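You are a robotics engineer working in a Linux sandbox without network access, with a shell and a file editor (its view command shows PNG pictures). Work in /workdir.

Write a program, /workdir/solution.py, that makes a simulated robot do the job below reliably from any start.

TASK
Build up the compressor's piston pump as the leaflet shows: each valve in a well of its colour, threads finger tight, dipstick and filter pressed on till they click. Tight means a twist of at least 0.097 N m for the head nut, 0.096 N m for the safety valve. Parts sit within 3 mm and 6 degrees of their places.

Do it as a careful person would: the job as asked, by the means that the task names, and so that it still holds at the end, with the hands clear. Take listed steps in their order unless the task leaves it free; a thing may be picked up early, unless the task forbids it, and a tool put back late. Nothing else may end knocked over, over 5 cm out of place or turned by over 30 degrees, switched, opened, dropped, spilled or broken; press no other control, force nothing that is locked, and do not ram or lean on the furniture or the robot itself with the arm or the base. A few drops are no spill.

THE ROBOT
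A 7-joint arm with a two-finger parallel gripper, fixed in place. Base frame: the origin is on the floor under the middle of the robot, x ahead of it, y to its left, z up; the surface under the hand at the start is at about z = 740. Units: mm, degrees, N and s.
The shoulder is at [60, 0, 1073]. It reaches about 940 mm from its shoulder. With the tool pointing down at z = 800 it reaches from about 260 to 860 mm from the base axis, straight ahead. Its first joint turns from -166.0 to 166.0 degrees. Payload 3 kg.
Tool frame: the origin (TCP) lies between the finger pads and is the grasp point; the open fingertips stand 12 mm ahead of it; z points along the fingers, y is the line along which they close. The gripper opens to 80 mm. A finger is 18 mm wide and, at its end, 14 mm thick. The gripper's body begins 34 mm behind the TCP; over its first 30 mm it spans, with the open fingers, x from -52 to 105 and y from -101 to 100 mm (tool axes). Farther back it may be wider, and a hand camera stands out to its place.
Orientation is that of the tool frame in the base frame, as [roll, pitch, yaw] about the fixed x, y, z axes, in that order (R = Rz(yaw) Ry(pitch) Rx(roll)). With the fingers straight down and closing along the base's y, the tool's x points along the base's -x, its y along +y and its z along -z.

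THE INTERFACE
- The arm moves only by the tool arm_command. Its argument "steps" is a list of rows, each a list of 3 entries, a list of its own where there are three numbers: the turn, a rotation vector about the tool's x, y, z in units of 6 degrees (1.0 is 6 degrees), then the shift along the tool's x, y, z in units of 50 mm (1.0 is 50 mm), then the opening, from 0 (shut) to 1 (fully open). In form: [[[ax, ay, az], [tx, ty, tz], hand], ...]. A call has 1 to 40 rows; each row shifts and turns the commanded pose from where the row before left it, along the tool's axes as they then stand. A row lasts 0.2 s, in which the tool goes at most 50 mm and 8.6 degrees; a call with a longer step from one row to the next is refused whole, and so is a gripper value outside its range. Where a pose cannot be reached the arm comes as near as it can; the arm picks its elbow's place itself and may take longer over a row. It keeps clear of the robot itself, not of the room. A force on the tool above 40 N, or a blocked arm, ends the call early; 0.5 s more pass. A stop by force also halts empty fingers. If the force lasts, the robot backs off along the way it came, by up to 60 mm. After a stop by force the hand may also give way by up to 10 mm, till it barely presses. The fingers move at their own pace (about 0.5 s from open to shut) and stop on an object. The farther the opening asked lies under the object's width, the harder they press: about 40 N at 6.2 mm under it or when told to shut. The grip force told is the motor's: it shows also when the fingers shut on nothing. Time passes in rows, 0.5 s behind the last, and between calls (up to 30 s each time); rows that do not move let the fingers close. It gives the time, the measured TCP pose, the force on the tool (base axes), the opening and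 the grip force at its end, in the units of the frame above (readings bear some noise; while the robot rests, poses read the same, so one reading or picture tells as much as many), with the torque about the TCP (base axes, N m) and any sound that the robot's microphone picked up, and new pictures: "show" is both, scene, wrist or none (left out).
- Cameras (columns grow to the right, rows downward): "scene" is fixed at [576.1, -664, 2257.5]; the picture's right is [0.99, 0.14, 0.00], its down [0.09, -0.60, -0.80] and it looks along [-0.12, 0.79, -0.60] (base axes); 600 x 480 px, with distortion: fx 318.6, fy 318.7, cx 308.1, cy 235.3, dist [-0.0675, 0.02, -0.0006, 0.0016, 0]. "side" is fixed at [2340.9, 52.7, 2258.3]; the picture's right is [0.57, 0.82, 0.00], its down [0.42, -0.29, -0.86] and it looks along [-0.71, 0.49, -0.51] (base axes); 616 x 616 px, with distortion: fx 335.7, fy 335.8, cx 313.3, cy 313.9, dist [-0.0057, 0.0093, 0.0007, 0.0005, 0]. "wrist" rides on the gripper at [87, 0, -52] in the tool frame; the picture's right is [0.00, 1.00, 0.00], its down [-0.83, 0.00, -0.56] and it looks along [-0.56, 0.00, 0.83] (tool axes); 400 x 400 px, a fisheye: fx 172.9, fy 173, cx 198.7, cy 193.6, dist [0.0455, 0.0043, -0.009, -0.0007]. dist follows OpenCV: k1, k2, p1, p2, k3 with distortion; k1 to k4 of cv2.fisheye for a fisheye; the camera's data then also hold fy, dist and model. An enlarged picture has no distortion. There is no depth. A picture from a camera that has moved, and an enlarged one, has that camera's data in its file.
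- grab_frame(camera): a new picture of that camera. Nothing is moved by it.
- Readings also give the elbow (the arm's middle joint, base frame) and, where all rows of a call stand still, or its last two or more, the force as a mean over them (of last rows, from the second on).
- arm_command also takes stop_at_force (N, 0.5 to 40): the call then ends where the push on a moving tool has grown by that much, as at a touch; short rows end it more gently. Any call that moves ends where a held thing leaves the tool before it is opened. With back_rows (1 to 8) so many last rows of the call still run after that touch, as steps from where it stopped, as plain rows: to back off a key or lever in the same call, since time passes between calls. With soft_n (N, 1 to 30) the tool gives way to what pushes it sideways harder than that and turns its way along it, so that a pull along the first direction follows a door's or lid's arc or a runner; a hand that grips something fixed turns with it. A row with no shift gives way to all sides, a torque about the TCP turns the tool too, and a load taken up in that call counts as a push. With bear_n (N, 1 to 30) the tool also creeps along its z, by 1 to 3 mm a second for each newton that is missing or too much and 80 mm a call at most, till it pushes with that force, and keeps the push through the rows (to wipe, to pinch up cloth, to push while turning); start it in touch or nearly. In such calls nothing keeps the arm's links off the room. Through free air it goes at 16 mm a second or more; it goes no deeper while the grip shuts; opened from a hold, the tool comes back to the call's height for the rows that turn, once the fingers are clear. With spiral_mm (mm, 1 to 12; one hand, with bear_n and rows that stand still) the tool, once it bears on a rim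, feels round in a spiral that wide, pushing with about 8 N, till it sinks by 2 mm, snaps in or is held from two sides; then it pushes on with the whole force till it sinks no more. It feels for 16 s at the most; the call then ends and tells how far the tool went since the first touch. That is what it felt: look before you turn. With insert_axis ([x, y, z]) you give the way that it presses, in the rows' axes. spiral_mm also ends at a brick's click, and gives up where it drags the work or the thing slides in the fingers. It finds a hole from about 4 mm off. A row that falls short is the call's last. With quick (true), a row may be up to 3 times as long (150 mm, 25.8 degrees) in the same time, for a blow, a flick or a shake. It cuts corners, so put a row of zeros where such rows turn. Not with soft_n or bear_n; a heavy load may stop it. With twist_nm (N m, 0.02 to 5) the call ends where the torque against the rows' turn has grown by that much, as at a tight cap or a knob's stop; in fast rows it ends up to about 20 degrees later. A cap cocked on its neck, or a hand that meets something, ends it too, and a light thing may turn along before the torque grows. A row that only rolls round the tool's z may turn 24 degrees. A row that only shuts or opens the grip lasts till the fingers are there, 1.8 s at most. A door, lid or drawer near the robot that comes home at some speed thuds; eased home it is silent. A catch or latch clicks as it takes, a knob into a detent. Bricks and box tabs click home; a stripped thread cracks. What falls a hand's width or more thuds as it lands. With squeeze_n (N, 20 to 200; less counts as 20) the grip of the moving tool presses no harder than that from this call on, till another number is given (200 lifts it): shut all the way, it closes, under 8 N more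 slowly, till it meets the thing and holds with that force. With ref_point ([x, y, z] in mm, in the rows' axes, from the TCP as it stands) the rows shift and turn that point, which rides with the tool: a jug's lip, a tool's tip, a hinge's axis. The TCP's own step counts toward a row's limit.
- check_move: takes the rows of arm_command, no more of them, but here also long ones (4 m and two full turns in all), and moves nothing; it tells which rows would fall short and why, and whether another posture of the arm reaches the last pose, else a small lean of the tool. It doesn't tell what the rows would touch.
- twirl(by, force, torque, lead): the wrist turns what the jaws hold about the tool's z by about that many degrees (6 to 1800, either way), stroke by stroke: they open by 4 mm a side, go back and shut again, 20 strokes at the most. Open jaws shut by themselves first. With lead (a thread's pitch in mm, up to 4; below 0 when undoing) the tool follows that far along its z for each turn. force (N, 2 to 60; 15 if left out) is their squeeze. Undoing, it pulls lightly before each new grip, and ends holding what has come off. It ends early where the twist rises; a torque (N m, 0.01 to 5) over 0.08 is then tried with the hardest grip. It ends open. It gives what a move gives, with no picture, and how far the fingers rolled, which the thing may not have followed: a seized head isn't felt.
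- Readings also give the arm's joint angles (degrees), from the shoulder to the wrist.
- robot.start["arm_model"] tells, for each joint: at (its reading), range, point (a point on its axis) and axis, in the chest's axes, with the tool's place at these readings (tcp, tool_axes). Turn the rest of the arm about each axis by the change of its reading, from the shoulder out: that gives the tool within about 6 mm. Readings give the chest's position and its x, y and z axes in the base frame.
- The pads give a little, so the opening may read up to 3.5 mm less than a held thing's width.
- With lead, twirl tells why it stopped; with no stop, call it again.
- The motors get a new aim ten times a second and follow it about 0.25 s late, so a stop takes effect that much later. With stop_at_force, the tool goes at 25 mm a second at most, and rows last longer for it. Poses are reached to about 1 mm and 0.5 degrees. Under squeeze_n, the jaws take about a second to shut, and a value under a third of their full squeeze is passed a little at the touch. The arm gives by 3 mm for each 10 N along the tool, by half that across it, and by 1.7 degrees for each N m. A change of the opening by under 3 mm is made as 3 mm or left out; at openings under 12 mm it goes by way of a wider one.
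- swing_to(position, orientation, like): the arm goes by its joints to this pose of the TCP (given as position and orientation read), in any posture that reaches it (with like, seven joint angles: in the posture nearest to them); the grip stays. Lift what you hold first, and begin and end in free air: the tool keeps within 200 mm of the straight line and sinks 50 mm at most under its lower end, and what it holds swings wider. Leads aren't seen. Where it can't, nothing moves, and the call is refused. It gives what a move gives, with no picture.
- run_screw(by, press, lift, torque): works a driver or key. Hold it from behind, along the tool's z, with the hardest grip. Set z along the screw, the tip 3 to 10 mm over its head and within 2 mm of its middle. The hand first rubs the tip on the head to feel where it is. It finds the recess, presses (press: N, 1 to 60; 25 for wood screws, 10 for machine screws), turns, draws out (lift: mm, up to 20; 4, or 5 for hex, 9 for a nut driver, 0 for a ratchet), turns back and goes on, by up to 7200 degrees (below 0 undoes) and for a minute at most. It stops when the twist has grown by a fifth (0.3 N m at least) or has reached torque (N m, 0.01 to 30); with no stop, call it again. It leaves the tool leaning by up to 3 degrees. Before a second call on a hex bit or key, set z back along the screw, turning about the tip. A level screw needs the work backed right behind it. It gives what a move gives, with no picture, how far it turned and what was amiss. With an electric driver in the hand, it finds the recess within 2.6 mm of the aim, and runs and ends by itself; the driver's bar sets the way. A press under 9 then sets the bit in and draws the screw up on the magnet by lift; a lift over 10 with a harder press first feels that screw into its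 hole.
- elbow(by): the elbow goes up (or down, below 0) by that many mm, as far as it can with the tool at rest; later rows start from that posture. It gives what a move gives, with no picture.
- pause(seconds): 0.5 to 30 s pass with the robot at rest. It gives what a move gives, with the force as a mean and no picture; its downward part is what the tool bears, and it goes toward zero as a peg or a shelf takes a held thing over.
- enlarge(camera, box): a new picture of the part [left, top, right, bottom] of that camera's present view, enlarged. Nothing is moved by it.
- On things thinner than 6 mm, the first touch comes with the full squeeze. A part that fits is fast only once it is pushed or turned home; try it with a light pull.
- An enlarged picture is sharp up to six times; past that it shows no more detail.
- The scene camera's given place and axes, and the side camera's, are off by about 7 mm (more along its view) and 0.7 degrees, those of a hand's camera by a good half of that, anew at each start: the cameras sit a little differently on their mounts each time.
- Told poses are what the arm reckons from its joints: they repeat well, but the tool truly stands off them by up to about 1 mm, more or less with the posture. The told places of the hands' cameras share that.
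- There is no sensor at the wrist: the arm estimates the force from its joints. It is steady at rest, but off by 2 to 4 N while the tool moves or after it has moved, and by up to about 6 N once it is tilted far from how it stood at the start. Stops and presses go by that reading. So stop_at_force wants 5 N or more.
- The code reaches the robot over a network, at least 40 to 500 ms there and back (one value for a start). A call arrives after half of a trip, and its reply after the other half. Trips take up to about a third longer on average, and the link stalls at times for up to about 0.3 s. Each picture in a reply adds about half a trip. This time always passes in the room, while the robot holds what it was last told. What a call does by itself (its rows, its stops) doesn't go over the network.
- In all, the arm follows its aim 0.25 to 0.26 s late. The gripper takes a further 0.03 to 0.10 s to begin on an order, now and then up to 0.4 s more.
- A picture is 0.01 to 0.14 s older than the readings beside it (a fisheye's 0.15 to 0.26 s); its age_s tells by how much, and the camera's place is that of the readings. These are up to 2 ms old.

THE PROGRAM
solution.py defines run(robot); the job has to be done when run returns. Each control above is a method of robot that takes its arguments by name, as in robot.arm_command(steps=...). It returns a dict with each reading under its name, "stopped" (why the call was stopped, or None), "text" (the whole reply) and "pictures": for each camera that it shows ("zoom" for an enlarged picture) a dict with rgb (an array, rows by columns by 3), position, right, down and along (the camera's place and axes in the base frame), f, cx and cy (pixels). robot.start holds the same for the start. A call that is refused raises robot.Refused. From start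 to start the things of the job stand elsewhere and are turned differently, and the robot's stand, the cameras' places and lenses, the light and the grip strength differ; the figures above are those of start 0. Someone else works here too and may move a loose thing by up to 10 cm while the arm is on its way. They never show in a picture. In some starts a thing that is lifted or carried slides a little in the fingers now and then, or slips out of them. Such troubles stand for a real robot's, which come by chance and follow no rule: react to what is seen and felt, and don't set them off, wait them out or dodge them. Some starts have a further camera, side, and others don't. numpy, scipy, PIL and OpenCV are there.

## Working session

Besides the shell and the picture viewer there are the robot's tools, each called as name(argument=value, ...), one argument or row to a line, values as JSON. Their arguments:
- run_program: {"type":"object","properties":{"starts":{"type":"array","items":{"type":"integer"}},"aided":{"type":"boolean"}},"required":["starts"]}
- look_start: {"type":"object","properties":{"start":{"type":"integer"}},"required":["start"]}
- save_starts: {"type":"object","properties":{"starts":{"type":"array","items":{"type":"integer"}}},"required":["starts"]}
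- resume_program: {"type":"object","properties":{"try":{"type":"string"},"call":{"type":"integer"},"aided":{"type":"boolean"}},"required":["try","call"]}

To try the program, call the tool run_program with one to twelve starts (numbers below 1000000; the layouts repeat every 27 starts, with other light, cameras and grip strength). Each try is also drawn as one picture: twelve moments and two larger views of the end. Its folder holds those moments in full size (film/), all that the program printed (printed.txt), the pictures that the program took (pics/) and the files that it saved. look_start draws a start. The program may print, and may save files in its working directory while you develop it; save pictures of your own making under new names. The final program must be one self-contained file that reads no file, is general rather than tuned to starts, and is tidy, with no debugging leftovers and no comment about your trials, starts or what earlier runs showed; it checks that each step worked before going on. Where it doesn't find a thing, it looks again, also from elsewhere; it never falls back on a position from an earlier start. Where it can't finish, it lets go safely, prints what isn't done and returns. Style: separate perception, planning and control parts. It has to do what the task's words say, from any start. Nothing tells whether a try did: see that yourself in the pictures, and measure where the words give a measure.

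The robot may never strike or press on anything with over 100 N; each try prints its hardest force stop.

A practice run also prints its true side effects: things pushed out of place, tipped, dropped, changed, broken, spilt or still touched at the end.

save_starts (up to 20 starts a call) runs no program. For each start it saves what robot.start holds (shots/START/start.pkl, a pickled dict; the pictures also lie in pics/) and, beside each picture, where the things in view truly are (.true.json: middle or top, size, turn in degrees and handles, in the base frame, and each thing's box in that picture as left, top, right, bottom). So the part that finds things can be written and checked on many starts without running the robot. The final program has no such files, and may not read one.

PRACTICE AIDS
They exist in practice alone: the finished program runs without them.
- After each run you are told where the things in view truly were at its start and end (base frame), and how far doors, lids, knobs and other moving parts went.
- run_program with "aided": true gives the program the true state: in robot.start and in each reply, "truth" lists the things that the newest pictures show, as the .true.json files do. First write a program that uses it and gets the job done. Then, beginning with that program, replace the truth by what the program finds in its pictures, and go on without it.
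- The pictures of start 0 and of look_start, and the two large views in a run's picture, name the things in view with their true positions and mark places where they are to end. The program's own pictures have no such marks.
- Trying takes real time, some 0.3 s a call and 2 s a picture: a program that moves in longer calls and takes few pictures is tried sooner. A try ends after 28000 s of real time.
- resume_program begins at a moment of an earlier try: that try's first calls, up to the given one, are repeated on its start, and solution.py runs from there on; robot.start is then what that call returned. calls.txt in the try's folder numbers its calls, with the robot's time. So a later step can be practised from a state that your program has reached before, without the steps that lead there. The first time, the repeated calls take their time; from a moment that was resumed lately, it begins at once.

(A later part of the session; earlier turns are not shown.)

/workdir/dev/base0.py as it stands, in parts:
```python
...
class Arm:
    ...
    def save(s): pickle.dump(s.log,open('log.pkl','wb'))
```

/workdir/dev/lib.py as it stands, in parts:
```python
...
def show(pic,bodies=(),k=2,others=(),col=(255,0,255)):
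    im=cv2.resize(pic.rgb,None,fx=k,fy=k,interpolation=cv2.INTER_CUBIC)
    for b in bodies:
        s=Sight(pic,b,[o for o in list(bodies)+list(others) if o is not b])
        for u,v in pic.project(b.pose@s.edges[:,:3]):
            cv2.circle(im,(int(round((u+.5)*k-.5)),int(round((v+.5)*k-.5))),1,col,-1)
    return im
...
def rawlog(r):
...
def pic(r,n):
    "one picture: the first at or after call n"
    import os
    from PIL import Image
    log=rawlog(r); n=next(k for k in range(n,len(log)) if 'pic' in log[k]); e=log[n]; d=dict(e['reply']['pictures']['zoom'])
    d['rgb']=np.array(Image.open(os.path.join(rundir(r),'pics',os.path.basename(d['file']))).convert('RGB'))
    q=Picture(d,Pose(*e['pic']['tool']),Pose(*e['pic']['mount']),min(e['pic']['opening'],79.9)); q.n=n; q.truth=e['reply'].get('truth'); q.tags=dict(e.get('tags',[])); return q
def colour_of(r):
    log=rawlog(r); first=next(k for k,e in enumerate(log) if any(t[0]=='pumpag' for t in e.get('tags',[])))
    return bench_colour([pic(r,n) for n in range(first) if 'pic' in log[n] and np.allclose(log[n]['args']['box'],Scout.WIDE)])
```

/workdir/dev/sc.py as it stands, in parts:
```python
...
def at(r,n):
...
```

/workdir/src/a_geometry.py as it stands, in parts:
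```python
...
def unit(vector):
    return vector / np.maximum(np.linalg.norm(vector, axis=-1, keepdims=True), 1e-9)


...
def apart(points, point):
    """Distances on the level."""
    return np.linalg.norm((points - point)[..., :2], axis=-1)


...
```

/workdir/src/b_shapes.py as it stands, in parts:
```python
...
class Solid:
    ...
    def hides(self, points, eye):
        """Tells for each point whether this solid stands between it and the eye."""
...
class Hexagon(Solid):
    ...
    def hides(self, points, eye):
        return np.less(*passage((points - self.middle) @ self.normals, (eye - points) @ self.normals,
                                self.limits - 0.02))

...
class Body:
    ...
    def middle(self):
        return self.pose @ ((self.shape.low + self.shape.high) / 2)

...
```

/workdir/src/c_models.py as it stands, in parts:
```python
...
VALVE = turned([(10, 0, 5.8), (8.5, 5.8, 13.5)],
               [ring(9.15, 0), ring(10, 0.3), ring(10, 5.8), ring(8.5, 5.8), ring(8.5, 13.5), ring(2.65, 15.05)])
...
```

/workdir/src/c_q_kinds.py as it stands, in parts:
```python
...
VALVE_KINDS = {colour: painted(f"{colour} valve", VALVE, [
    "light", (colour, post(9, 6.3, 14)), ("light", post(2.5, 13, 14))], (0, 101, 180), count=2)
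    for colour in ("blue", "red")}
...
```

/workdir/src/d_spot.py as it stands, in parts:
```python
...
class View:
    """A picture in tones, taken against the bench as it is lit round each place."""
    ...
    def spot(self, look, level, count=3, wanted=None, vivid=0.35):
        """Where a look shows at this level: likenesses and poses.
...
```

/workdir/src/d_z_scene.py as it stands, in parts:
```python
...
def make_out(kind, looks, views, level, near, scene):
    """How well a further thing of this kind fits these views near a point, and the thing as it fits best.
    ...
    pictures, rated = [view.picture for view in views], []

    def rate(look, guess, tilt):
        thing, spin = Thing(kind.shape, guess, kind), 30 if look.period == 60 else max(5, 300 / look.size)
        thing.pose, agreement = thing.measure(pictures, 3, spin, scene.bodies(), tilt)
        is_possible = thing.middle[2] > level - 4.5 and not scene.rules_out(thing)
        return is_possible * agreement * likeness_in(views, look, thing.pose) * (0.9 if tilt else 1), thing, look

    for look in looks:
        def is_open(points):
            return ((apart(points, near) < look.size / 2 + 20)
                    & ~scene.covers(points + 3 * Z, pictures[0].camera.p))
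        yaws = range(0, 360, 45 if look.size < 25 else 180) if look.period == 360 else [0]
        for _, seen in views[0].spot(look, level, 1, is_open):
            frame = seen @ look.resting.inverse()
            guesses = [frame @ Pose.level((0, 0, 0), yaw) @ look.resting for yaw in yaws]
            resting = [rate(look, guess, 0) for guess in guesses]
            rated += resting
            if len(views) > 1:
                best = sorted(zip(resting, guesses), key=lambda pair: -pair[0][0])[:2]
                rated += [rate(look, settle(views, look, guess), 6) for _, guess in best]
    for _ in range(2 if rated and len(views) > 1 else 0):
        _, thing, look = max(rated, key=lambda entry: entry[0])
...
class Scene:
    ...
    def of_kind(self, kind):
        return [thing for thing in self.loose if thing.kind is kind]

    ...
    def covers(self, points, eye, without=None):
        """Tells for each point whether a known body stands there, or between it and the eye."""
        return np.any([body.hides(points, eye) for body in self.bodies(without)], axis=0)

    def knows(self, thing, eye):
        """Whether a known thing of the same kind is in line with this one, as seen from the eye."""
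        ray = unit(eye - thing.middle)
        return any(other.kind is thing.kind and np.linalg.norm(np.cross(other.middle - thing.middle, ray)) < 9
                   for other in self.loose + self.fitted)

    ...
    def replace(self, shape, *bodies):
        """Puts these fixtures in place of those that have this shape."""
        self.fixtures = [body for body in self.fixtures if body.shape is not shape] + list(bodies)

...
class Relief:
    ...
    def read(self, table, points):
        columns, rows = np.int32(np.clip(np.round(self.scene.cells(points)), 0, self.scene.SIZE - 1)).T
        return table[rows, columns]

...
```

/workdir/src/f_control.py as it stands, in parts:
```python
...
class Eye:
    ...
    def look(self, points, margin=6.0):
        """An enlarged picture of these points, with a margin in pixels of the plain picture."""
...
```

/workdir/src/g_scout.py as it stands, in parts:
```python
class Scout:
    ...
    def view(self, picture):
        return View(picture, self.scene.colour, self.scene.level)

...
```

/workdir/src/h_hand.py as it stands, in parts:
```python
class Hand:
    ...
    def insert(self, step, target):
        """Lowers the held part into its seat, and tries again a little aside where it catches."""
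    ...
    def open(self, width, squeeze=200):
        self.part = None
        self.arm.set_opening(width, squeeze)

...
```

```bash
cd /workdir && cat dev/lib.py dev/sc.py dev/final.sh dev/build.sh dev/dg.sh; cat src/b_shapes.py
```

```text
"offline helpers: the program's code plus old logs as Pictures"
import sys,glob,pickle
sys.path.insert(0,'/workdir/dev')
import tools
from tools import loadrun,mont,R_of
import numpy as np
np.set_printoptions(precision=2,suppress=True,linewidth=200)
tag=lambda *a,**k:None
for f in sorted(glob.glob('/workdir/src/*.py')): exec(compile(open(f).read(),f,'exec'))
_th=np.arctan2(.5626,.8267)
NOM=Pose([86.45,0,-52.7],np.array([[0,1,0],[-np.cos(_th),0,-np.sin(_th)],[-np.sin(_th),0,np.cos(_th)]]).T)
def told(p):
    R=np.array([p['right'],p['down'],p['along']]).T; u,_,v=np.linalg.svd(R); return Pose(p['position'],u@v)
def old(p,mount=NOM,opening=None,nom=NOM):
    q=Picture(p,told(p)@nom.inverse(),mount,p.get('opening',80) if opening is None else opening); q.tag=p.get('tag'); return q
def show(pic,bodies=(),k=2,others=(),col=(255,0,255)):
    im=cv2.resize(pic.rgb,None,fx=k,fy=k,interpolation=cv2.INTER_CUBIC)
    for b in bodies:
        s=Sight(pic,b,[o for o in list(bodies)+list(others) if o is not b])
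        for u,v in pic.project(b.pose@s.edges[:,:3]):
            cv2.circle(im,(int(round((u+.5)*k-.5)),int(round((v+.5)*k-.5))),1,col,-1)
    return im
def rect(pic,pose,w,h,res):
    xs=(np.arange(int(w/res))+.5)*res-w/2; ys=h/2-(np.arange(int(h/res))+.5)*res
    a,b=np.meshgrid(xs,ys); uv=pic.project(pose@np.stack([a,b,0*a],-1)).astype(np.float32)
    return cv2.remap(pic.rgb,uv[...,0],uv[...,1],cv2.INTER_CUBIC)
def fitshape(build,x0,pose,pics,spread=(9,9,0,0,0,0),others=(),fixed=(),reaches=(1.5,1,.7,.5,.5,.4),sag=.4):
    "build(**params)->Shape; fits params, pose and a small shift of each picture"
    names=[k for k in x0 if k not in fixed]; x={k:v+(0 if k in fixed else .00137*(i+1)**1.3) for i,(k,v) in enumerate(x0.items())}; free=np.flatnonzero(spread)
    sags=np.zeros((len(pics),3)); nf=len(free); nn=len(names)
    for reach in reaches:
        sh=build(**x); J=[];E=[]
        for n,p in enumerate(pics):
            ps=pose.shifted(sags[n])
            eye=ps.inverse()@p.camera.p; all_=sh.edges_from(eye); mask=p.shows(ps@all_[:,:3],[Body(sh,ps),*others])
            S=Sight(p,Body(sh,ps),others); pl=p.camera.inverse()@ps
            if len(S.edges)<5: continue
            S.search(pl,reach); e=S.errors(pl); cols=np.zeros((len(e),nf+nn+sags.size))
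            for c,i in enumerate(free): cols[:,c]=(S.errors(pl.nudged(np.eye(6)[i]*1e-3))-e)/1e-3
            for i in range(3): cols[:,nf+nn+3*n+i]=(S.errors(p.camera.inverse()@ps.shifted(np.eye(3)[i]*1e-3))-e)/1e-3
            for c,k in enumerate(names):
                for h in(1e-5,-1e-5):
                    ed=build(**{**x,k:x[k]+h}).edges_from(eye)
                    if len(ed)==len(mask): break
                S.edges=ed[mask]; cols[:,nf+c]=(S.errors(pl)-e)/h
            J.append(cols); E.append(e)
        J=np.vstack(J);E=np.concatenate(E); d=np.zeros(J.shape[1])
        pr=np.r_[np.full(nf+nn,.5),np.full(sags.size,9/sag**2)]; cur=np.r_[np.zeros(nf+nn),sags.ravel()]
        for _ in range(8):
            w=1/(1+((E+J@d)/max(.6,reach))**2); H=(J.T*w)@J+np.diag(pr); d=-np.linalg.solve(H,(J.T*w)@E+pr*cur)
        st=np.zeros(6); st[free]=d[:nf]; pose=pose.nudged(st); sags+=d[nf+nn:].reshape(-1,3)
        for k,v in zip(names,d[nf:]): x[k]+=v
    sd=np.sqrt(np.diag(np.linalg.inv(H)))[nf:]
    print('pose',pose.p,round(pose.yaw,2),'med',round(float(np.median(abs(E))),2),'sag',abs(sags).max(0),'\n   ',' '.join(f'{k}={x[k]:.2f}({s:.2f})' for k,s in zip(names,sd)))
    return build(**x),[pose.shifted(s) for s in sags]
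def runpics(d,mount=None):
    "the run's enlarged pictures as Pictures, with tags"
    log=loadrun(rundir(d)); out=[]
    for n,e in enumerate(log):
        if 'pic' in e:
            q=Picture(e['reply']['pictures']['zoom'],Pose(*e['pic']['tool']),mount or Pose(*e['pic']['mount']),min(e['pic']['opening'],79.9))
            q.tags=dict(e.get('tags',[])); q.n=n; q.truth=e['reply'].get('truth'); q.file=e['reply']['pictures']['zoom']['file']; out.append(q)
    return out,log
def rundir(d):
    import os
    if d.startswith('/'): return d
    if '.' in d: d=d.replace('.','_start')
    return f'/workdir/runs/{d}' if os.path.isdir(f'/workdir/runs/{d}') else glob.glob(f'/workdir/runs/{d}*')[0]
_LOGS={}
def rawlog(r):
    if r not in _LOGS:
        if len(_LOGS)>3: _LOGS.clear()
        import os
        d=rundir(r); log=_LOGS[r]=pickle.load(open(d+'/log.pkl','rb'))
        nums=sorted({int(os.path.basename(f).split('_')[0]) for f in glob.glob(d+'/pics/*.png')})
        for k,e in zip(nums,[e for e in log if 'reply' in e and e['reply'].get('pictures')]):
            for c,p in e['reply']['pictures'].items(): p['file']=f'{d}/pics/{k:03d}_{c}.png'
    return _LOGS[r]
def pic(r,n):
    "one picture: the first at or after call n"
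    import os
    from PIL import Image
    log=rawlog(r); n=next(k for k in range(n,len(log)) if 'pic' in log[k]); e=log[n]; d=dict(e['reply']['pictures']['zoom'])
    d['rgb']=np.array(Image.open(os.path.join(rundir(r),'pics',os.path.basename(d['file']))).convert('RGB'))
    q=Picture(d,Pose(*e['pic']['tool']),Pose(*e['pic']['mount']),min(e['pic']['opening'],79.9)); q.n=n; q.truth=e['reply'].get('truth'); q.tags=dict(e.get('tags',[])); return q
def colour_of(r):
    log=rawlog(r); first=next(k for k,e in enumerate(log) if any(t[0]=='pumpag' for t in e.get('tags',[])))
    return bench_colour([pic(r,n) for n in range(first) if 'pic' in log[n] and np.allclose(log[n]['args']['box'],Scout.WIDE)])
"scene of a run at a call, with what is fitted"
from lib import *
import time
KN={k.name:k for k in BENCH_KINDS}
def at(r,n):
    log=pickle.load(open(rundir(r)+'/log.pkl','rb')); sc=Scene()
    d=[v for e in log[:n+1] for k,v in e.get('tags',[]) if k=='scene'][-1]
    sc.pump=Body(PUMP,Pose(*d['pump'])); sc.fixtures.append(sc.pump); sc.level=sc.pump.pose.p[2]-DECK_HEIGHT
    for m,p,R in d['things']:
        if m in KN: sc.add(Thing(KN[m].shape,Pose(p,R),KN[m]))
        elif m=='block2': sc.fixtures.append(Body(BLOCK,Pose(p,R)))
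    sc.bench=np.unpackbits(d['bench']).reshape(1000,1000); steps=leaflet_steps()
    while sc.lacks(steps[0].kind):
        s=steps.pop(0); sc.fitted.append(Thing(s.kind.shape,sc.pump.pose@Pose(s.seat),s.kind))
    return sc,Planner(Kinematics(log[0]['reply']),sc),steps
def gs(g): return f'lean {Pose(axes=g.pose.R@fingers_down(0).T).tilt:.0f} {g.pose.p} w {g.width} roll {g.roll} skew {g.skew} rake {g.rake} floor {g.floor}'
def why(pl,tool,opening,part,least=1.2):
    skin=hand_skin(opening); pts=tool@skin; sc=pl.scene
    if np.min(pts[:,2]-np.where(skin[:,2]>-7,-1,2.5))<sc.level: return 'floor'
    nm=lambda b:[n for n,v in globals().items() if v is b.shape][:1]
    for b in sc.bodies(part):
        d=b.distance(pts)
        if d.min()<least: return f'{nm(b)}@{skin[d.argmin()].round()}'
    a=pl.kinematics.posture(tool)
    if a is None: return 'reach'
    if pl.kinematics.ascent(tool) is None: return 'ascent'
    w=pl.kinematics.wrist_skin(a)
    for b in sc.bodies(part):
        if b.distance(w).min()<3: return f'wrist {nm(b)}'
    if sc.covers(tool.p[None],tool@CAMERA[0].pose.p,part)[0]: return 'sight'
    return 'ok'
def explain(pl,part,choices,top=12):
    import collections; C=collections.Counter(); W=pl.ways(part,choices)
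    for cost,g,guises in W:
        for gu in guises:
            tool=g.at(gu); r=part.room(tool@hand_skin(g.opening),2)
            C['self' if r<0.5 else why(pl,tool,g.opening,part).split('@')[0]]+=1
    print(len(W),'ways',C.most_common(top))
def bad(f):
    import plan
    s,k,pose=pickle.load(open(f,'rb')); sc,pl=plan.scene_of(s); steps=leaflet_steps()
    for st in steps[:k]:
        P=sc.of_kind(st.kind); P[0].pose=sc.pump.pose@Pose(st.seat); sc.fitted.append(P[0]); sc.loose.remove(P[0])
    part=sc.of_kind(steps[k].kind)[0]; part.pose=Pose(*pose); return sc,pl,part,steps[k]
#!/bin/bash
# the final solution.py: src without the diagnostic tags
cd /workdir; cat src/*.py | grep -v "^ *tag('" > solution.py; python -c "import ast;ast.parse(open('/workdir/solution.py').read())"
#!/bin/bash
# build.sh [extra files]: dev build of solution.py
cd /workdir; cat src/*.py "$@" dev/wrapper.py > solution.py; python -c "import ast;ast.parse(open('/workdir/solution.py').read())"
#!/bin/bash
# dg.sh RUN.START from to : diag lines between call numbers
r=${1%.*}; s=${1#*.}; awk -v a=${2:-0} -v b=${3:-99999} '{n=substr($1,2)+0} n>=a&&n<=b' /workdir/runs/${r}_start$s/diag.txt | cut -c1-${W:-170}


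# ======================================================================================
# Shapes: the room that things take and the edges that they show
# ======================================================================================

BRIGHT, DARK, EITHER = 1, -1, 0  # how the inside of an edge looks against its outside


def passage(start, ray, limits):
    """At which share of their length rays enter and leave the room between each limit and its negative."""
    ray = np.where(np.abs(ray) < 1e-9, 1e-9, ray)
    one, other = (-limits - start) / ray, (limits - start) / ray
    return np.maximum(np.minimum(one, other).max(1), 0), np.minimum(np.maximum(one, other).min(1), 1)


class Solid:
    """A box, or the upright cylinder that fills it."""

    def __init__(self, low, high, is_round=False):
        low, high = np.minimum(low, high).astype(float), np.maximum(low, high).astype(float)
        self.middle, self.half, self.is_round = (low + high) / 2, (high - low) / 2, is_round

    def hides(self, points, eye):
        """Tells for each point whether this solid stands between it and the eye."""
        half = np.maximum(self.half - 0.35, 0.05)
        start, ray = points - self.middle, eye - points
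        enter, leave = passage(start, ray, half)
        if self.is_round:
            square = (ray[:, :2] ** 2).sum(1) + 1e-12
            nearest = -(ray[:, :2] * start[:, :2]).sum(1) / square
            miss = ((start[:, :2] + nearest[:, None] * ray[:, :2]) ** 2).sum(1)
            chord = np.sqrt(np.maximum(half[0] ** 2 - miss, 0) / square)
            enter, leave = np.maximum(enter, nearest - chord), np.minimum(leave, nearest + chord)
        return enter < leave

    def distance(self, points):
        """How far each point lies outside (above 0) or inside (below 0)."""
        offset = points - self.middle
        gap = np.abs(offset) - self.half
        if self.is_round:
            gap = np.c_[np.hypot(offset[:, 0], offset[:, 1]) - self.half[0], gap[:, 2]]
        return np.linalg.norm(np.maximum(gap, 0), axis=1) + np.minimum(gap.max(1), 0)

    def skin(self, spacing):
        """Points all over the surface."""
        counts = np.maximum(np.ceil(2 * self.half / spacing), 1).astype(int) + 1
        points = np.stack(np.meshgrid(*[np.linspace(-1, 1, n) for n in counts]), -1).reshape(-1, 3)
        points = points[np.abs(points).max(1) == 1]
        if self.is_round:
            points[:, :2] = unit(points[:, :2]) * np.abs(points[:, :2]).max(1, keepdims=True)
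        return self.middle + points * self.half


class Hexagon(Solid):
    """An upright hexagonal prism with bevelled ends."""

    def __init__(self, width, bottom, top, bevel):
        super().__init__((-width / 2, -width / 2, bottom), (width / 2, width / 2, top), is_round=True)
        flats = np.array([heading(angle) for angle in range(30, 360, 60)])
        self.normals = unit(np.vstack([Z, flats[:3], flats + Z])).T
        self.limits = np.repeat([self.half[2], width / 2, (width / 2 + self.half[2] - bevel) / 2 ** 0.5], [1, 3, 6])
        self.edges = np.vstack([hexagon(width - 2 * bevel, bottom), hexagon(width, bottom + bevel),
                                hexagon(width - 2 * bevel, top), hexagon(width, top - bevel),
                                ridges(width, bottom + 1, top - 1)])

    def hides(self, points, eye):
        return np.less(*passage((points - self.middle) @ self.normals, (eye - points) @ self.normals,
                                self.limits - 0.02))

    def distance(self, points):
        return (np.abs((points - self.middle) @ self.normals) - self.limits).max(1)


def block(length, width, bottom, top, x=0.0, y=0.0):
    return Solid((x - length / 2, y - width / 2, bottom), (x + length / 2, y + width / 2, top))


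def post(radius, bottom, top, x=0.0, y=0.0):
    return Solid((x - radius, y - radius, bottom), (x + radius, y + radius, top), is_round=True)


def segment(start, end, look=EITHER, spacing=2.0):
    """Samples of a straight edge: rows of point, direction and look. Its inside is to the left."""
    start, end = np.array(start, float), np.array(end, float)
    count = max(3, int(np.linalg.norm(end - start) / spacing))
    along = (np.arange(count)[:, None] + 0.5) / count
    return np.c_[start + along * (end - start), np.tile([*unit(end - start), look], (count, 1))]


def ring(radius, z, look=EITHER, x=0.0, y=0.0):
    """Samples of a level circle."""
    angles = np.linspace(0, 2 * np.pi, int(16 + 2.5 * radius), endpoint=False)
    cos, sin, one = np.cos(angles), np.sin(angles), np.ones_like(angles)
    return np.c_[x + radius * cos, y + radius * sin, z * one, -sin, cos, 0 * one, look * one]


def polygon(corners, z, look=EITHER, cut=0.0, spacing=2.0):
    """Samples of a level polygon's sides, less a cut at each corner."""
    corners = np.c_[corners, np.full(len(corners), z)]
    return np.vstack([segment(a + cut * unit(b - a), b - cut * unit(b - a), look, spacing)
                      for a, b in zip(corners, np.roll(corners, -1, 0))])


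def rectangle(length, width, z, look=EITHER, cut=0.5, x=0.0, y=0.0):
    corners = np.array([(1, 1), (-1, 1), (-1, -1), (1, -1)]) * (length / 2, width / 2) + (x, y)
    return polygon(corners, z, look, cut, spacing=2.5)


def hexagon(across_flats, z, look=EITHER):
    corners = [heading(a)[:2] * across_flats / np.sqrt(3) for a in range(0, 360, 60)]
    return polygon(corners, z, look, cut=0.6, spacing=0.8)


def ridges(across_flats, bottom, top):
    """Samples of the six upright edges of a hexagon."""
    corners = [heading(angle) * across_flats / np.sqrt(3) for angle in range(0, 360, 60)]
    return np.vstack([segment(c + bottom * Z, c + top * Z, spacing=1.5) for c in corners])


class Shape:
    """Solids, the edges on them, and the posts among them whose flanks show as edges too."""

    def __init__(self, solids, edges=(), flanks=()):
        self.solids, self.flanks = list(solids), list(flanks)
        self.edges = np.vstack([np.zeros((0, 7)), *edges])
        self.low = np.min([solid.middle - solid.half for solid in self.solids], axis=0)
        self.high = np.max([solid.middle + solid.half for solid in self.solids], axis=0)
        self.radius = np.linalg.norm(np.maximum(-self.low, self.high))

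    def edges_from(self, eye):
        edges = [self.edges]
        for flank in self.flanks:
            toward = (eye - flank.middle) * (1, 1, 0)
            angle = np.degrees(np.arccos(min(1.0, flank.half[0] / np.linalg.norm(toward))))
            for side in (1, -1):
                middle = flank.middle + flank.half[0] * heading(bearing(toward) + side * angle)
                reach = side * (flank.half[2] - 0.5) * Z
                edges.append(segment(middle - reach, middle + reach, spacing=1.0))
        return np.vstack(edges)

    def skin(self, spacing):
        return np.vstack([solid.skin(spacing) for solid in self.solids])


@dataclass(eq=False)
class Body:
    """A shape at a place."""
    shape: Shape
    pose: Pose

    def hides(self, points, eye):
        local = self.pose.inverse()
        points, eye = local @ points, local @ eye
        return np.any([solid.hides(points, eye) for solid in self.shape.solids], axis=0)

    def distance(self, points):
        points = self.pose.inverse() @ points
        return np.min([solid.distance(points) for solid in self.shape.solids], axis=0)

    def room(self, points, enough):
        """The least distance to any of these points, counted no farther than is enough."""
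        local = self.pose.inverse() @ points
        near = np.all((local > self.shape.low - enough) & (local < self.shape.high + enough), axis=1)
        return min(enough, self.distance(points[near]).min()) if near.any() else enough

    def corners(self):
        return self.pose @ self.shape.skin(np.inf)

    @property
    def middle(self):
        return self.pose @ ((self.shape.low + self.shape.high) / 2)

    @property
    def bottom(self):
        """The height of the lowest point."""
        up = self.pose.R[2]
        return self.pose.p[2] + min(
            up @ solid.middle - abs(up[2]) * solid.half[2]
            - np.linalg.norm(up[:2] * solid.half[:2], 2 if solid.is_round else 1)
            for solid in self.shape.solids)
```

```bash
cd /workdir && W=200 dev/dg.sh 062.231 255 345 | grep -v "^#[0-9]* *arm\|rows" | head -80; cat src/c_q_kinds.py
```

```text
[255 502s]   stray blue valve 0.10 [633.6  88.8 759.1] tilt 89 ('true', [713.0, 77.0, 747.0], 0)
[263 535s]   stray blue valve 0.29 [748.  423.5 746.4] tilt 105 ('true', [717.0, 99.0, 749.0], 101)
[267 543s]   seen blue valve 0.85 0.61 [717. 101. 750.]
[268 543s]   doubt blue valve 0.81 0.19 [735. 435. 747.]
[269 543s]   doubt blue valve 0.76 0.00 [607. 311. 750.]
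[269 543s]   stray blue valve 0.00 [609.6 313.7 747.2] tilt 0 ('true', [474.0, 172.0, 747.0], 0)
[270 543s]   doubt blue valve 0.75 0.00 [536. 239. 750.]
[270 543s]   stray blue valve 0.00 [535.5 239.2 747.2] tilt 0 ('true', [474.0, 172.0, 747.0], 0)
[277 576s]   stray blue valve 0.00 [714.   77.3 747.2] tilt 0 ('true', [713.0, 77.0, 747.0], 0)
[285 609s]   stray blue valve 0.30 [747.8 423.4 746.5] tilt 105 ('true', [717.0, 99.0, 749.0], 101)
[293 632s]   stray blue valve 0.19 [518.5 347.8 864.3] tilt 141 ('true', [474.0, 172.0, 747.0], 0)
[293 632s]   stray blue valve 0.20 [490.2 375.  863.5] tilt 33 ('true', [474.0, 172.0, 747.0], 0)
[293 632s]   stray blue valve 0.19 [500.6 329.1 863.6] tilt 135 ('true', [474.0, 172.0, 747.0], 0)
[293 632s]   stray blue valve 0.19 [473.2 357.4 863.7] tilt 35 ('true', [474.0, 172.0, 747.0], 0)
[297 666s]   doubt blue valve 0.85 0.13 [614. 311. 747.]
[297 666s]   stray blue valve 0.13 [602.7 322.5 747.2] tilt 0 ('true', [474.0, 172.0, 747.0], 0)
[298 666s]   seen blue valve 0.84 0.52 [720. 100. 747.]
[299 666s]   doubt blue valve 0.80 0.21 [776. 395. 747.]
[300 666s]   doubt blue valve 0.65 0.18 [599. 331. 747.]
[307 701s]   stray blue valve 0.00 [713.7  77.  747.2] tilt 0 ('true', [713.0, 77.0, 747.0], 0)
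[315 740s]   stray blue valve 0.23 [785.1 376.8 736.2] tilt 141 ('true', [717.0, 99.0, 749.0], 101)
[323 769s]   stray blue valve 0.00 [609.9 308.5 747.2] tilt 0 ('true', [474.0, 172.0, 747.0], 0)
[327 779s]   seen blue valve 0.83 0.63 [717. 102. 747.]
[328 779s]   doubt blue valve 0.80 0.20 [225. 130. 747.]
[329 779s]   doubt blue valve 0.76 0.00 [385. 388. 750.]
[329 779s]   stray blue valve 0.00 [379.4 393.1 747.2] tilt 0 ('true', [358.0, 571.0, 793.0], 0)
[330 779s]   doubt blue valve 0.75 0.00 [535. 235. 750.]
[330 779s]   stray blue valve 0.00 [537.7 236.2 747.2] tilt 0 ('true', [474.0, 172.0, 747.0], 0)
[331 779s]   doubt blue valve 0.75 0.27 [606. 302. 750.]
[332 779s]   doubt blue valve 0.69 0.15 [481. 285. 747.]
[339 815s]   stray blue valve 0.00 [713.7  77.1 747.2] tilt 0 ('true', [713.0, 77.0, 747.0], 0)


# ======================================================================================
# Kinds: the colours by which things are told from the bench and from each other
# ======================================================================================

# A paint's tone is how much pinker, warmer and brighter than the bench it looks, in logarithms.
PAINTS = {"shade": (0.0, 0.07, -0.5), "mint": (-0.09, -0.08, 0.7), "copper": (0.16, 0.58, 0.4),
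          "wood": (0.19, 0.3, 0.1), "brass": (0.0, 0.55, 0.25), "yellow": (-0.2, 0.7, 0.5),
          "straw": (0.0, 0.3, 0.5), "blue": (0.28, -0.4, 0.2), "red": (0.63, 0.45, 0.08),
          "light": (0.21, 0.03, 0.95), "grey": (0.21, 0.03, 0.35), "dusky": (0.21, 0.02, -0.1),
          "dark": (0.21, 0.04, -1.0), "bore": (0.03, 0.4, -0.9)}
ROUND = 0.0  # the period of a thing that is the same after any turn


def dots(xs, ys, z):
    return np.array([(x, y, z) for x in xs for y in ys], float)


def circle(radius, z):
    return np.array([radius * heading(angle) + z * Z for angle in range(0, 360, 30)])


class Look:
    """How a thing looks in one posture, in a level frame on what bears it.

    Its coats are paints, each with the points that have it; the first tells most. The points
    around it show the bench. It looks the same after a turn by period.
    """

    def __init__(self, resting, period, coats, around):
        self.resting, self.period, self.around = resting, period, around
        self.points = np.vstack([points for _, points in coats])
        self.paints = [paint for paint, points in coats for _ in points]
        self.size = np.ptp(self.points[:, :2], axis=0).max()


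def look_from_above(shape, coats, resting, period):
    """The look of a shape with these coats: a paint all over, and then paints within solids."""
    body = Body(shape, resting)
    corners = resting @ shape.skin(3)
    low, high = corners.min(0), corners.max(0)
    spacing, gap = min(10, np.sqrt(np.prod((high - low)[:2]) / 90)), 3 + min(high[2] - low[2], 30) / 3
    counts = np.ceil((np.maximum(-low, high)[:2] + gap) / spacing) + 1
    points = dots(*[np.arange(-count, count + 1) * spacing for count in counts], high[2] + 1)
    for _ in range(40):
        points[:, 2] = np.maximum(points[:, 2] - body.distance(points), low[2] - 5)
    hit = body.distance(points) < 0.2
    apart = np.linalg.norm(points[:, None, :2] - corners[:, :2], axis=2).min(1)
    around = points[~hit & (apart > gap) & (apart < gap + spacing)] * (1, 1, 0) + min(high[2] / 2, 15) * Z
    for azimuth in range(0, 360, 90):
        hit &= ~body.hides(points, 1000 * Z + 350 * heading(azimuth))
    paints = np.where(hit, coats[0], None)
    for paint, solid in coats[1:]:
        paints[hit & (solid.distance(resting.inverse() @ points) < 0.3)] = paint

    def inmost_first(has_it):
        depths = np.linalg.norm(points[has_it, None, :2] - points[~has_it, :2], axis=2).min(1)
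        return points[has_it][np.argsort(-depths)]
    order = sorted(dict.fromkeys(paints[hit]), key=lambda paint: -np.sum(paints == paint)
                   * np.linalg.norm(np.multiply(PAINTS[paint], (2, 1, 0.2))) ** 2)
    return Look(resting, period, [(paint, inmost_first(paints == paint)) for paint in order], around)


@dataclass(eq=False)
class Kind:
    """A sort of thing. It has its first look at the start, and any of them after a fall."""
    name: str
    shape: Shape
    looks: list
    count: int = 1
    period: float = 360.0  # it is the same after this turn about its axis
    lies: bool = False  # it cannot be stood on the bench
    brink: float = 180.0  # let go at a greater tilt than this, it falls on its back


def painted(name, shape, coats, tilts=(0,), count=1, period=ROUND, first=(), **traits):
    """A kind whose looks follow from its coats, one for each tilt at which it comes to rest."""
    looks = list(first)
    for tilt in tilts:
        axes = turn(tilt * (X if period == 360 else Y)) @ turn(30 * Z if period == 60 else 0 * Z)
        skin = Pose(axes=axes) @ shape.skin(3)
        resting = Pose(-np.r_[(skin.min(0) + skin.max(0))[:2] / 2, skin[:, 2].min()], axes)
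        looks.append(look_from_above(shape, coats, resting, 360 if tilt % 180 else period))
    return Kind(name, shape, looks, count, period, **traits)


def gasket_kind(name, shape, paint, openings):
    coats = [paint, *STUD_HOLES, *[("shade", opening) for opening in openings]]
    on_its_rest = look_from_above(shape, coats, Pose(14 * Z), 360)
    return painted(name, shape, coats, period=360, first=[on_its_rest])


def leaflet_look(side):
    """One lower corner of the leaflet."""
    along, rise = side * np.arange(204, 0, -25), np.array([(0, 0.53 * z, z) for z in (10, 30, 50)])
    return Look(Pose(), 360, [("grey", dots(along, [3], 6)), ("grey", rise + side * 205 * X)],
                np.vstack([dots(along, [-9], 0), *[rise + side * x * X for x in (222, 232, 242)]]))


STUD_HOLES = [("shade", post(4, -1, 27, x, y)) for x, y in STUDS]
PUMP_KIND = Kind("pump", PUMP, [look_from_above(PUMP, [
    "grey", ("dark", block(140, 68, -47, -7)), ("red", block(224, 90, -100, -47.5)),
    ("dark", block(34, 62, -100, -40, x=-92)), ("dark", post(5.9, -60, -50, OIL_HOLE[0])),
    ("light", block(134, 58, -2, 50))], Pose(DECK_HEIGHT * Z), 360)])
LEAFLET_KIND = Kind("leaflet", LEAFLET, [leaflet_look(1), leaflet_look(-1)])
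BLOCK_LOOK = look_from_above(BLOCK, ["wood"], Pose(), 360)
COPPER_KIND = gasket_kind("copper gasket", COPPER_GASKET, "copper", [post(17.7, -1, 3, x) for x in (-20, 20)])
MINT_KIND = gasket_kind("head gasket", HEAD_GASKET, "mint", [block(67, 22, -1, 3, y=y) for y in (-12.7, 12.7)])
GASKET_KINDS = [COPPER_KIND, MINT_KIND]
PLATE_KIND = painted("valve plate", VALVE_PLATE, [
    "light", *STUD_HOLES, *[("blue" if y > 0 else "red", mark) for x, y in WELLS
                            for mark in (post(11, 4, 11, x, y), block(10, 12, 9, 11, 1.9 * x, y))]],
    (0, 180), period=360)
HEAD_KIND = painted("cylinder head", HEAD, [
    "light", *STUD_HOLES, ("bore", post(5, 30, 60, BOSS)), ("bore", post(4, 30, 60, SPIGOT))],
    (0, 90, -90, 127, -127), period=360)
VALVE_KINDS = {colour: painted(f"{colour} valve", VALVE, [
    "light", (colour, post(9, 6.3, 14)), ("light", post(2.5, 13, 14))], (0, 101, 180), count=2)
    for colour in ("blue", "red")}
NUT_KIND = painted("head nut", NUT, ["brass", ("bore", post(3.6, -1, 11))], (0, 90, 180), count=4, period=60)
SAFETY_KIND = painted("safety valve", SAFETY_VALVE, ["brass", ("red", post(4, 38.4, 45))], (0, 90), period=60, first=[
    Look(Pose(31 * Z), ROUND, [("brass", np.outer(range(66, 44, -2), Z)), ("brass", circle(6, 50)),
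                               ("red", circle(1.5, 74)), ("wood", circle(18, 40))], circle(55, 30))], lies=True)
DIPSTICK_KIND = painted("dipstick", DIPSTICK, ["yellow", ("light", post(3, -40, -11.5))], (95, 0), lies=True)
BASE_KIND = painted("filter base", FILTER_BASE, ["dark"], (0, 180))
ELEMENT_KIND = painted("filter element", ELEMENT, [
    "light", ("straw", post(19, 2, 20)), ("bore", post(10.3, -1, 23))], (0, 90))
COVER_KIND = painted("filter cover", COVER, [
    "dark", ("dusky", post(26, 26, 29)), ("light", post(16, 27, 29)), ("dusky", post(11.8, 27, 29))],
    (0, 90, 180), brink=89)
BENCH_KINDS = [LEAFLET_KIND, COPPER_KIND, MINT_KIND, PLATE_KIND, HEAD_KIND, SAFETY_KIND, COVER_KIND,
               BASE_KIND, ELEMENT_KIND, DIPSTICK_KIND, *VALVE_KINDS.values(), NUT_KIND]
```

```bash
cd /workdir && cat dev/xh.py | head -80; grep -n "def tag\|def truth\|stray\|seen" dev/wrapper.py | head -30; python - <<'E'
import sys; sys.path.insert(0,'dev')
from sc import *
log=rawlog('062.231')
for n in range(255,345):
    e=log[n]
    if 'pic' in e: print(n,e['args'].get('box'),[t[0] for t in e.get('tags',[])])
E
```

```text
# ---- dev experiment: parts are let go at random points of the carry ----
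_XP={"head nut":.45,"blue valve":.35,"red valve":.35}; _XSEED=7; _xs=dict(rng=None,step=None,n0=0,done=False)
def _true_of(kind,near):
    T=[t for t in getattr(TAP,'last_truth',None) or [] if t['name'].split()[-1]==kind.name.split()[-1]]
    return min(T,key=lambda t:np.linalg.norm(t['centre']-near),default=None)
_carry=Hand.carry
def _xcarry(s,target):
    rng=_xs['rng']
    if _xs['done'] or target.p[2]<800 or rng.random()>_XP.get(s.part.kind.name,0):
        _xs['done']|=target.p[2]>=800; return _carry(s,target)
    _xs['done']=True; arm=s.arm
    way=s.planner.carrying(arm.aim,target@s.held.inverse(),s.part,s.held,s.grasp.width)
    if way is None: return _carry(s,target)
    rows=rows_through(arm.aim,way[1:],0,20,8.5); k=int(len(rows)*rng.random()**1.2); rows=rows[:k+3]
    for row in rows[k:]: row[2]=min(80,s.grasp.width+7)/80
    arm.send(rows); arm.aim=arm.pose; diag('INJECT',s.part.kind.name,'row',k,'height %.0f'%(arm.pose.p[2]-740))
    raise Lost('injected')
Hand.carry=_xcarry
_persist=Job.persist
def _xpersist(s,step,action):
    if _xs['rng'] is None: _xs['rng']=np.random.default_rng([_XSEED,int(abs(s.scene.pump.pose.p[0])*1000)])
    _xs.update(n0=TAP.n,done=False)
    def limited(step):
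        if TAP.n-_xs['n0']>420: raise Unfinished('too many calls')
        return action(step)
    _persist(s,step,limited); diag('STEP',step.kind.name,TAP.n-_xs['n0'],'calls')
Job.persist=_xpersist
_ti=Scout.take_in
def _take_in(s,fit,thing,view):
    if thing is not None and thing.kind in s.scene.strayed: tag('studied',kind=thing.kind.name,fit=fit,pose=(thing.pose.p,thing.pose.R))
    _ti(s,fit,thing,view)
Scout.take_in=_take_in
_seating=Planner.seating
_seat=Job.seat
def _xseat(s,step,target):
    h=s.hand; g=target@h.held.inverse(); diag('    SEAT tool z',g.R[:,2].round(2),'twist %.0f'%twist_of(g),'held vs planned %.0f'%h.held.angle_to(h.grasp.pose.inverse()))
    return _seat(s,step,target)
Job.seat=_xseat
_awk=Planner.awkward; _rel=release; _J={}
_init=Job.__init__
def _xinit(s,robot): _init(s,robot); _J['job']=s
Job.__init__=_xinit
def _xawk(s,steps):
    "first the cover is laid on its back"
    global release
    job=_J['job']; step=steps[-1]; parts=job.scene.of_kind(COVER_KIND)
    try:
        part=parts[0]; rated=[]
        for cost,g,guises in s.ways(part,grasps(15,50,(54,60,66))):
            r,gu=s.taking(part,g,guises); rated.append((r,(g,gu)))
        g,gu=best_of(rated)[1]; job.part=part; job.hand.take(part,Plan(g,gu.pose),200)
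        def flip(kind,hold,opening):
            lean=max((-66,66),key=lambda l:(Pose(axes=fingers_down(0)@turn(l*Y))@hold).tilt); return 0,lean,8
        release=flip
        try: job.put_down(step)
        finally: release=_rel
        diag('FLIPPED'); job.scout.search(*job.missed,job.levels(step)); job.missed=None
    except Exception as e: diag('no flip',repr(e))
    return _awk(s,steps)
Planner.awkward=_xawk
27:def tag(_t,**kw): TAP.log[-1].setdefault("tags",[]).append((_t,kw))
41:def tag(_t,**kw):
61:def tag(_t,**kw):
63:    if _t=='confirm': diag('  seen' if kw['fit']>Scout.SURE else '  doubt',kw['kind'],'%.2f %.2f'%(kw['wide'],kw['fit']),kw['at'].round())
64:_wrap(Scout,'take_in',lambda s,r,t,fit,thing,view:thing and thing.kind in s.scene.strayed and diag('  stray',thing.kind.name,'%.2f'%fit,thing.middle.round(1),'tilt %.0f'%thing.pose.tilt,_truth(thing)))
255 [156.52480946366643, 152.36927266653606, 241.5257801701664, 237.37024337303603] ['studied']
259 [159.44569991502706, 130.91761007784842, 236.71869540722795, 208.1906055700493] []
263 [160.62560797221232, 112.38529289638991, 236.29128846971747, 188.05097339389505] ['studied']
266 [99.0, 90.0, 299.0, 290.0] []
267 [250.38476172970212, 76.28836267902716, 306.3847617297021, 132.28836267902716] ['confirm']
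268 [116.72275940764561, 84.21201394395062, 172.7227594076456, 140.21201394395064] ['confirm']
269 [175.5900643136169, 125.5027857625243, 231.5900643136169, 181.5027857625243] ['confirm', 'studied']
270 [211.74495130217568, 152.34816207363627, 267.74495130217565, 208.34816207363627] ['confirm', 'studied']
273 [155.54813872037175, 152.5452861814179, 239.2899801654014, 236.28712762644756] []
277 [156.62972793958693, 152.9487744002489, 240.81962826614972, 237.1386747268117] ['studied']
281 [158.8455864568213, 130.6332864410076, 236.37059212771123, 208.1582921118976] []
285 [160.62823795059035, 112.50560877436779, 236.2745903408146, 188.15196116459202] ['studied']
289 [152.109503102113, 144.5966004651043, 247.41080858827937, 239.89790595127067] []
293 [156.63952415636913, 146.03620411664684, 244.96070160597856, 234.35738156625627] ['studied', 'studied', 'studied', 'studied']
296 [99.0, 90.0, 299.0, 290.0] []
297 [174.36556658375852, 208.7591854683937, 230.36556658375852, 264.7591854683937] ['confirm', 'studied']
298 [267.42582808241247, 210.07374102475814, 323.42582808241247, 266.07374102475814] ['confirm']
299 [178.86550815333965, 127.25208667463423, 234.86550815333965, 183.25208667463423] ['confirm']
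300 [162.97203910398795, 209.4093001715532, 218.97203910398795, 265.40930017155324] ['confirm']
303 [156.1086107537476, 152.91611739344398, 239.38271689032126, 236.19022353001765] []
307 [156.53648212031752, 154.0166593714553, 240.25289506300302, 237.7330723141408] ['studied']
311 [156.44524868132777, 152.28310831040346, 239.59682035927995, 235.4346799883557] []
315 [157.88748577106696, 154.75021256119317, 236.835224453715, 233.6979512438412] ['studied']
319 [158.99107083361073, 129.31232529698153, 238.41204335709946, 208.73329782047026] []
323 [157.43743020112035, 129.16761696362187, 236.7234201111602, 208.45360687366173] ['studied']
326 [99.0, 90.0, 299.0, 290.0] []
327 [113.82051198907351, 243.429502498004, 169.8205119890735, 299.429502498004] ['confirm']
328 [196.79220594458275, 61.92731896196341, 252.79220594458275, 117.92731896196341] ['confirm']
329 [271.62951103351367, 159.11926303801388, 327.62951103351367, 215.11926303801388] ['confirm', 'studied']
330 [193.4127280629874, 196.72742582483568, 249.4127280629874, 252.72742582483568] ['confirm', 'studied']
331 [208.15720314458252, 233.59173196720627, 264.1572031445825, 289.5917319672063] ['confirm']
332 [221.53906920306508, 181.61384922662637, 277.5390692030651, 237.61384922662637] ['confirm']
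335 [156.62642950462208, 151.52530263563847, 240.27045832896619, 235.16933145998257] []
339 [156.41421576866313, 153.01404912153095, 240.49563954251525, 237.09547289538307] ['studied']
343 [159.77103352262588, 131.64130865771358, 236.24832931318213, 208.11860444826982] []
```

```bash
cd /workdir && cat > dev/tw.py <<'E'
from sc import *
r='062.231'; log=rawlog(r); col=colour_of(r)
sc,pl,steps=at(r,255)
print([(t.kind.name,t.middle.round()) for t in sc.loose if t.kind.shape is VALVE],[t.kind.name for t in sc.fitted])
K=VALVE_KINDS['blue']
for a,b,near in((273,277,(717,101,750)),(303,307,(720,100,747)),(335,339,(717,102,747))):
    P=[pic(r,a),pic(r,b)]; V=[View(p,col,sc.level) for p in P]; t=time.time()
    fit,th=make_out(K,K.looks,V,sc.level,np.array(near,float),sc)
    print(a,'%.2f'%fit,th.middle.round(1),'tilt %.0f'%th.pose.tilt,'%.1fs'%(time.time()-t))
E
python dev/tw.py
```

```text
Traceback (most recent call last):
  File "/workdir/dev/tw.py", line 2, in <module>
    r='062.231'; log=rawlog(r); col=colour_of(r)
                                    ~~~~~~~~~^^^
  File "/workdir/dev/lib.py", line 88, in colour_of
    return bench_colour([pic(r,n) for n in range(first) if 'pic' in log[n] and np.allclose(log[n]['args']['box'],Scout.WIDE)])
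  File "/workdir/src/d_spot.py", line 10, in bench_colour
    colours = picture.smooth[::4, ::4].reshape(-1, 3)
              ^^^^^^^^^^^^^^
AttributeError: 'list' object has no attribute 'smooth'
```

```bash
cd /workdir && sed -i 's/return bench_colour(\[pic(r,n) for n in range(first) if \(.*\)\])$/return bench_colour([pic(r,n) for n in range(first) if \1][-1])/' dev/lib.py && tail -3 dev/lib.py && python dev/tw.py
```

```text
def colour_of(r):
    log=rawlog(r); first=next(k for k,e in enumerate(log) if any(t[0]=='pumpag' for t in e.get('tags',[])))
    return bench_colour([pic(r,n) for n in range(first) if 'pic' in log[n] and np.allclose(log[n]['args']['box'],Scout.WIDE)][-1])
[('red valve', array([382., 195., 747.])), ('red valve', array([474., 172., 747.])), ('blue valve', array([561., 133., 747.])), ('blue valve', array([714.,  75., 747.]))] []
273 0.00 [712.6  77.2 747.2] tilt 0 4.2s
303 0.00 [713.7  77.  747.2] tilt 0 4.1s
335 0.00 [713.7  77.1 747.2] tilt 0 4.0s
```

```bash
cd /workdir && python - <<'E'
import re
p='src/d_z_scene.py'; s=open(p).read()
old="""    for look in looks:
        def is_open(points):
            return ((apart(points, near) < look.size / 2 + 20)
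                    & ~scene.covers(points + 3 * Z, pictures[0].camera.p))
"""
new="""    for look in looks:
        def is_open(points):
            return (apart(points, near) < look.size / 2 + 20) & scene.may_show(kind, points, pictures[0].camera.p)
"""
assert old in s; s=s.replace(old,new)
old="""    def knows(self, thing, eye):
"""
new="""    def may_show(self, kind, points, eye):
        \"\"\"Tells for each point whether a further thing of this kind could be seen there from the eye.\"\"\"
        behind = points + 10 * unit(points - eye)
        twins = [twin.hides(behind, eye) for twin in self.loose + self.fitted if twin.kind is kind]
        return ~np.any([self.covers(points + 3 * Z, eye), *twins], axis=0)

    def knows(self, thing, eye):
"""
assert old in s; s=s.replace(old,new,1); open(p,'w').write(s)
E
grep -n "def unit" -A4 src/a_geometry.py
sed -i "s/^K=VALVE_KINDS\['blue'\]/K=VALVE_KINDS['blue']; sc.loose.remove(min(sc.of_kind(K),key=lambda t:t.middle[0]))/" dev/tw.py; python dev/tw.py
```

```text
36:def unit(vector):
37-    return vector / np.maximum(np.linalg.norm(vector, axis=-1, keepdims=True), 1e-9)
38-
39-
40-def heading(angle):
[('red valve', array([382., 195., 747.])), ('red valve', array([474., 172., 747.])), ('blue valve', array([561., 133., 747.])), ('blue valve', array([714.,  75., 747.]))] []
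273 0.17 [714.8  96.1 748.7] tilt 131 4.2s
303 0.17 [715.1  96.1 749.1] tilt 129 4.2s
335 0.17 [715.7  96.8 748.5] tilt 138 4.3s
```

```bash
cd /workdir && cat >> dev/tw.py <<'E'
ims=[show(p,[th,*sc.of_kind(K)],k=1) for p in P]
from PIL import Image
Image.fromarray(np.hstack([cv2.resize(i,(600,600)) for i in ims]+[cv2.resize(pic(r,327).rgb,(600,600))])).save('view/a.png')
print([ (t['name'],t['centre'],t.get('turn')) for t in P[0].truth if 'valve' in t['name']])
E
python dev/tw.py
```

```text
[('red valve', array([382., 195., 747.])), ('red valve', array([474., 172., 747.])), ('blue valve', array([561., 133., 747.])), ('blue valve', array([714.,  75., 747.]))] []
273 0.17 [714.8  96.1 748.7] tilt 131 4.4s
303 0.17 [715.1  96.1 749.1] tilt 129 4.3s
335 0.17 [715.7  96.8 748.5] tilt 138 4.3s
[('valve plate', [495.0, 353.0, 859.0], None), ('delivery valve', [382.0, 194.0, 747.0], None), ('delivery valve', [474.0, 172.0, 747.0], None), ('intake valve', [713.0, 77.0, 747.0], None), ('intake valve', [717.0, 99.0, 749.0], None), ('safety valve', [358.0, 571.0, 793.0], None)]
```

View /workdir/view/a.png

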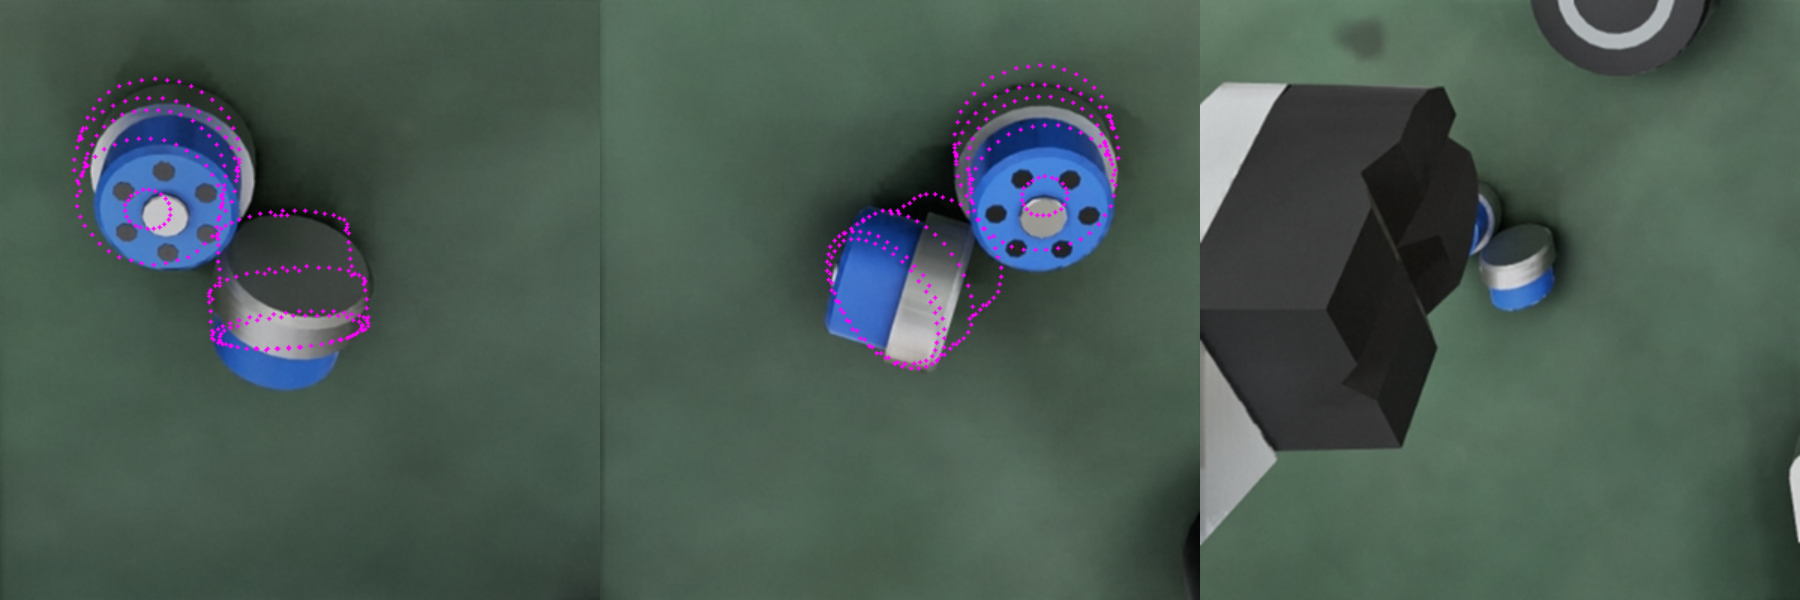

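```bash
cd /workdir && python - <<'E'
p='src/d_z_scene.py'; s=open(p).read()
old=s[s.index("    for look in looks:\n        def is_open"):s.index("            frame = seen @")]
new="""    for look, view in itertools.product(looks, views):
        def is_open(points):
            return (apart(points, near) < look.size / 2 + 20) & scene.may_show(kind, points, view.picture.camera.p)
        yaws = range(0, 360, 45 if look.size < 25 else 180) if look.period == 360 else [0]
        for _, seen in view.spot(look, level, 1, is_open):
"""
s=s.replace(old,new); open(p,'w').write(s)
E
python dev/tw.py; grep -ln "studied\|make_out" dev/*.py
```

```text
[('red valve', array([382., 195., 747.])), ('red valve', array([474., 172., 747.])), ('blue valve', array([561., 133., 747.])), ('blue valve', array([714.,  75., 747.]))] []
273 0.53 [717.6  98.1 750.6] tilt 101 7.8s
303 0.57 [717.7  98.2 750.1] tilt 101 8.0s
335 0.57 [717.5  98.2 750.1] tilt 101 8.0s
[('valve plate', [495.0, 353.0, 859.0], None), ('delivery valve', [382.0, 194.0, 747.0], None), ('delivery valve', [474.0, 172.0, 747.0], None), ('intake valve', [713.0, 77.0, 747.0], None), ('intake valve', [717.0, 99.0, 749.0], None), ('safety valve', [358.0, 571.0, 793.0], None)]
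dev/cmp.py
dev/det2.py
dev/mo.py
dev/n6.py
dev/nd.py
dev/t9.py
dev/tw.py
dev/xd.py
dev/xf.py
dev/xg.py
dev/xh.py
```

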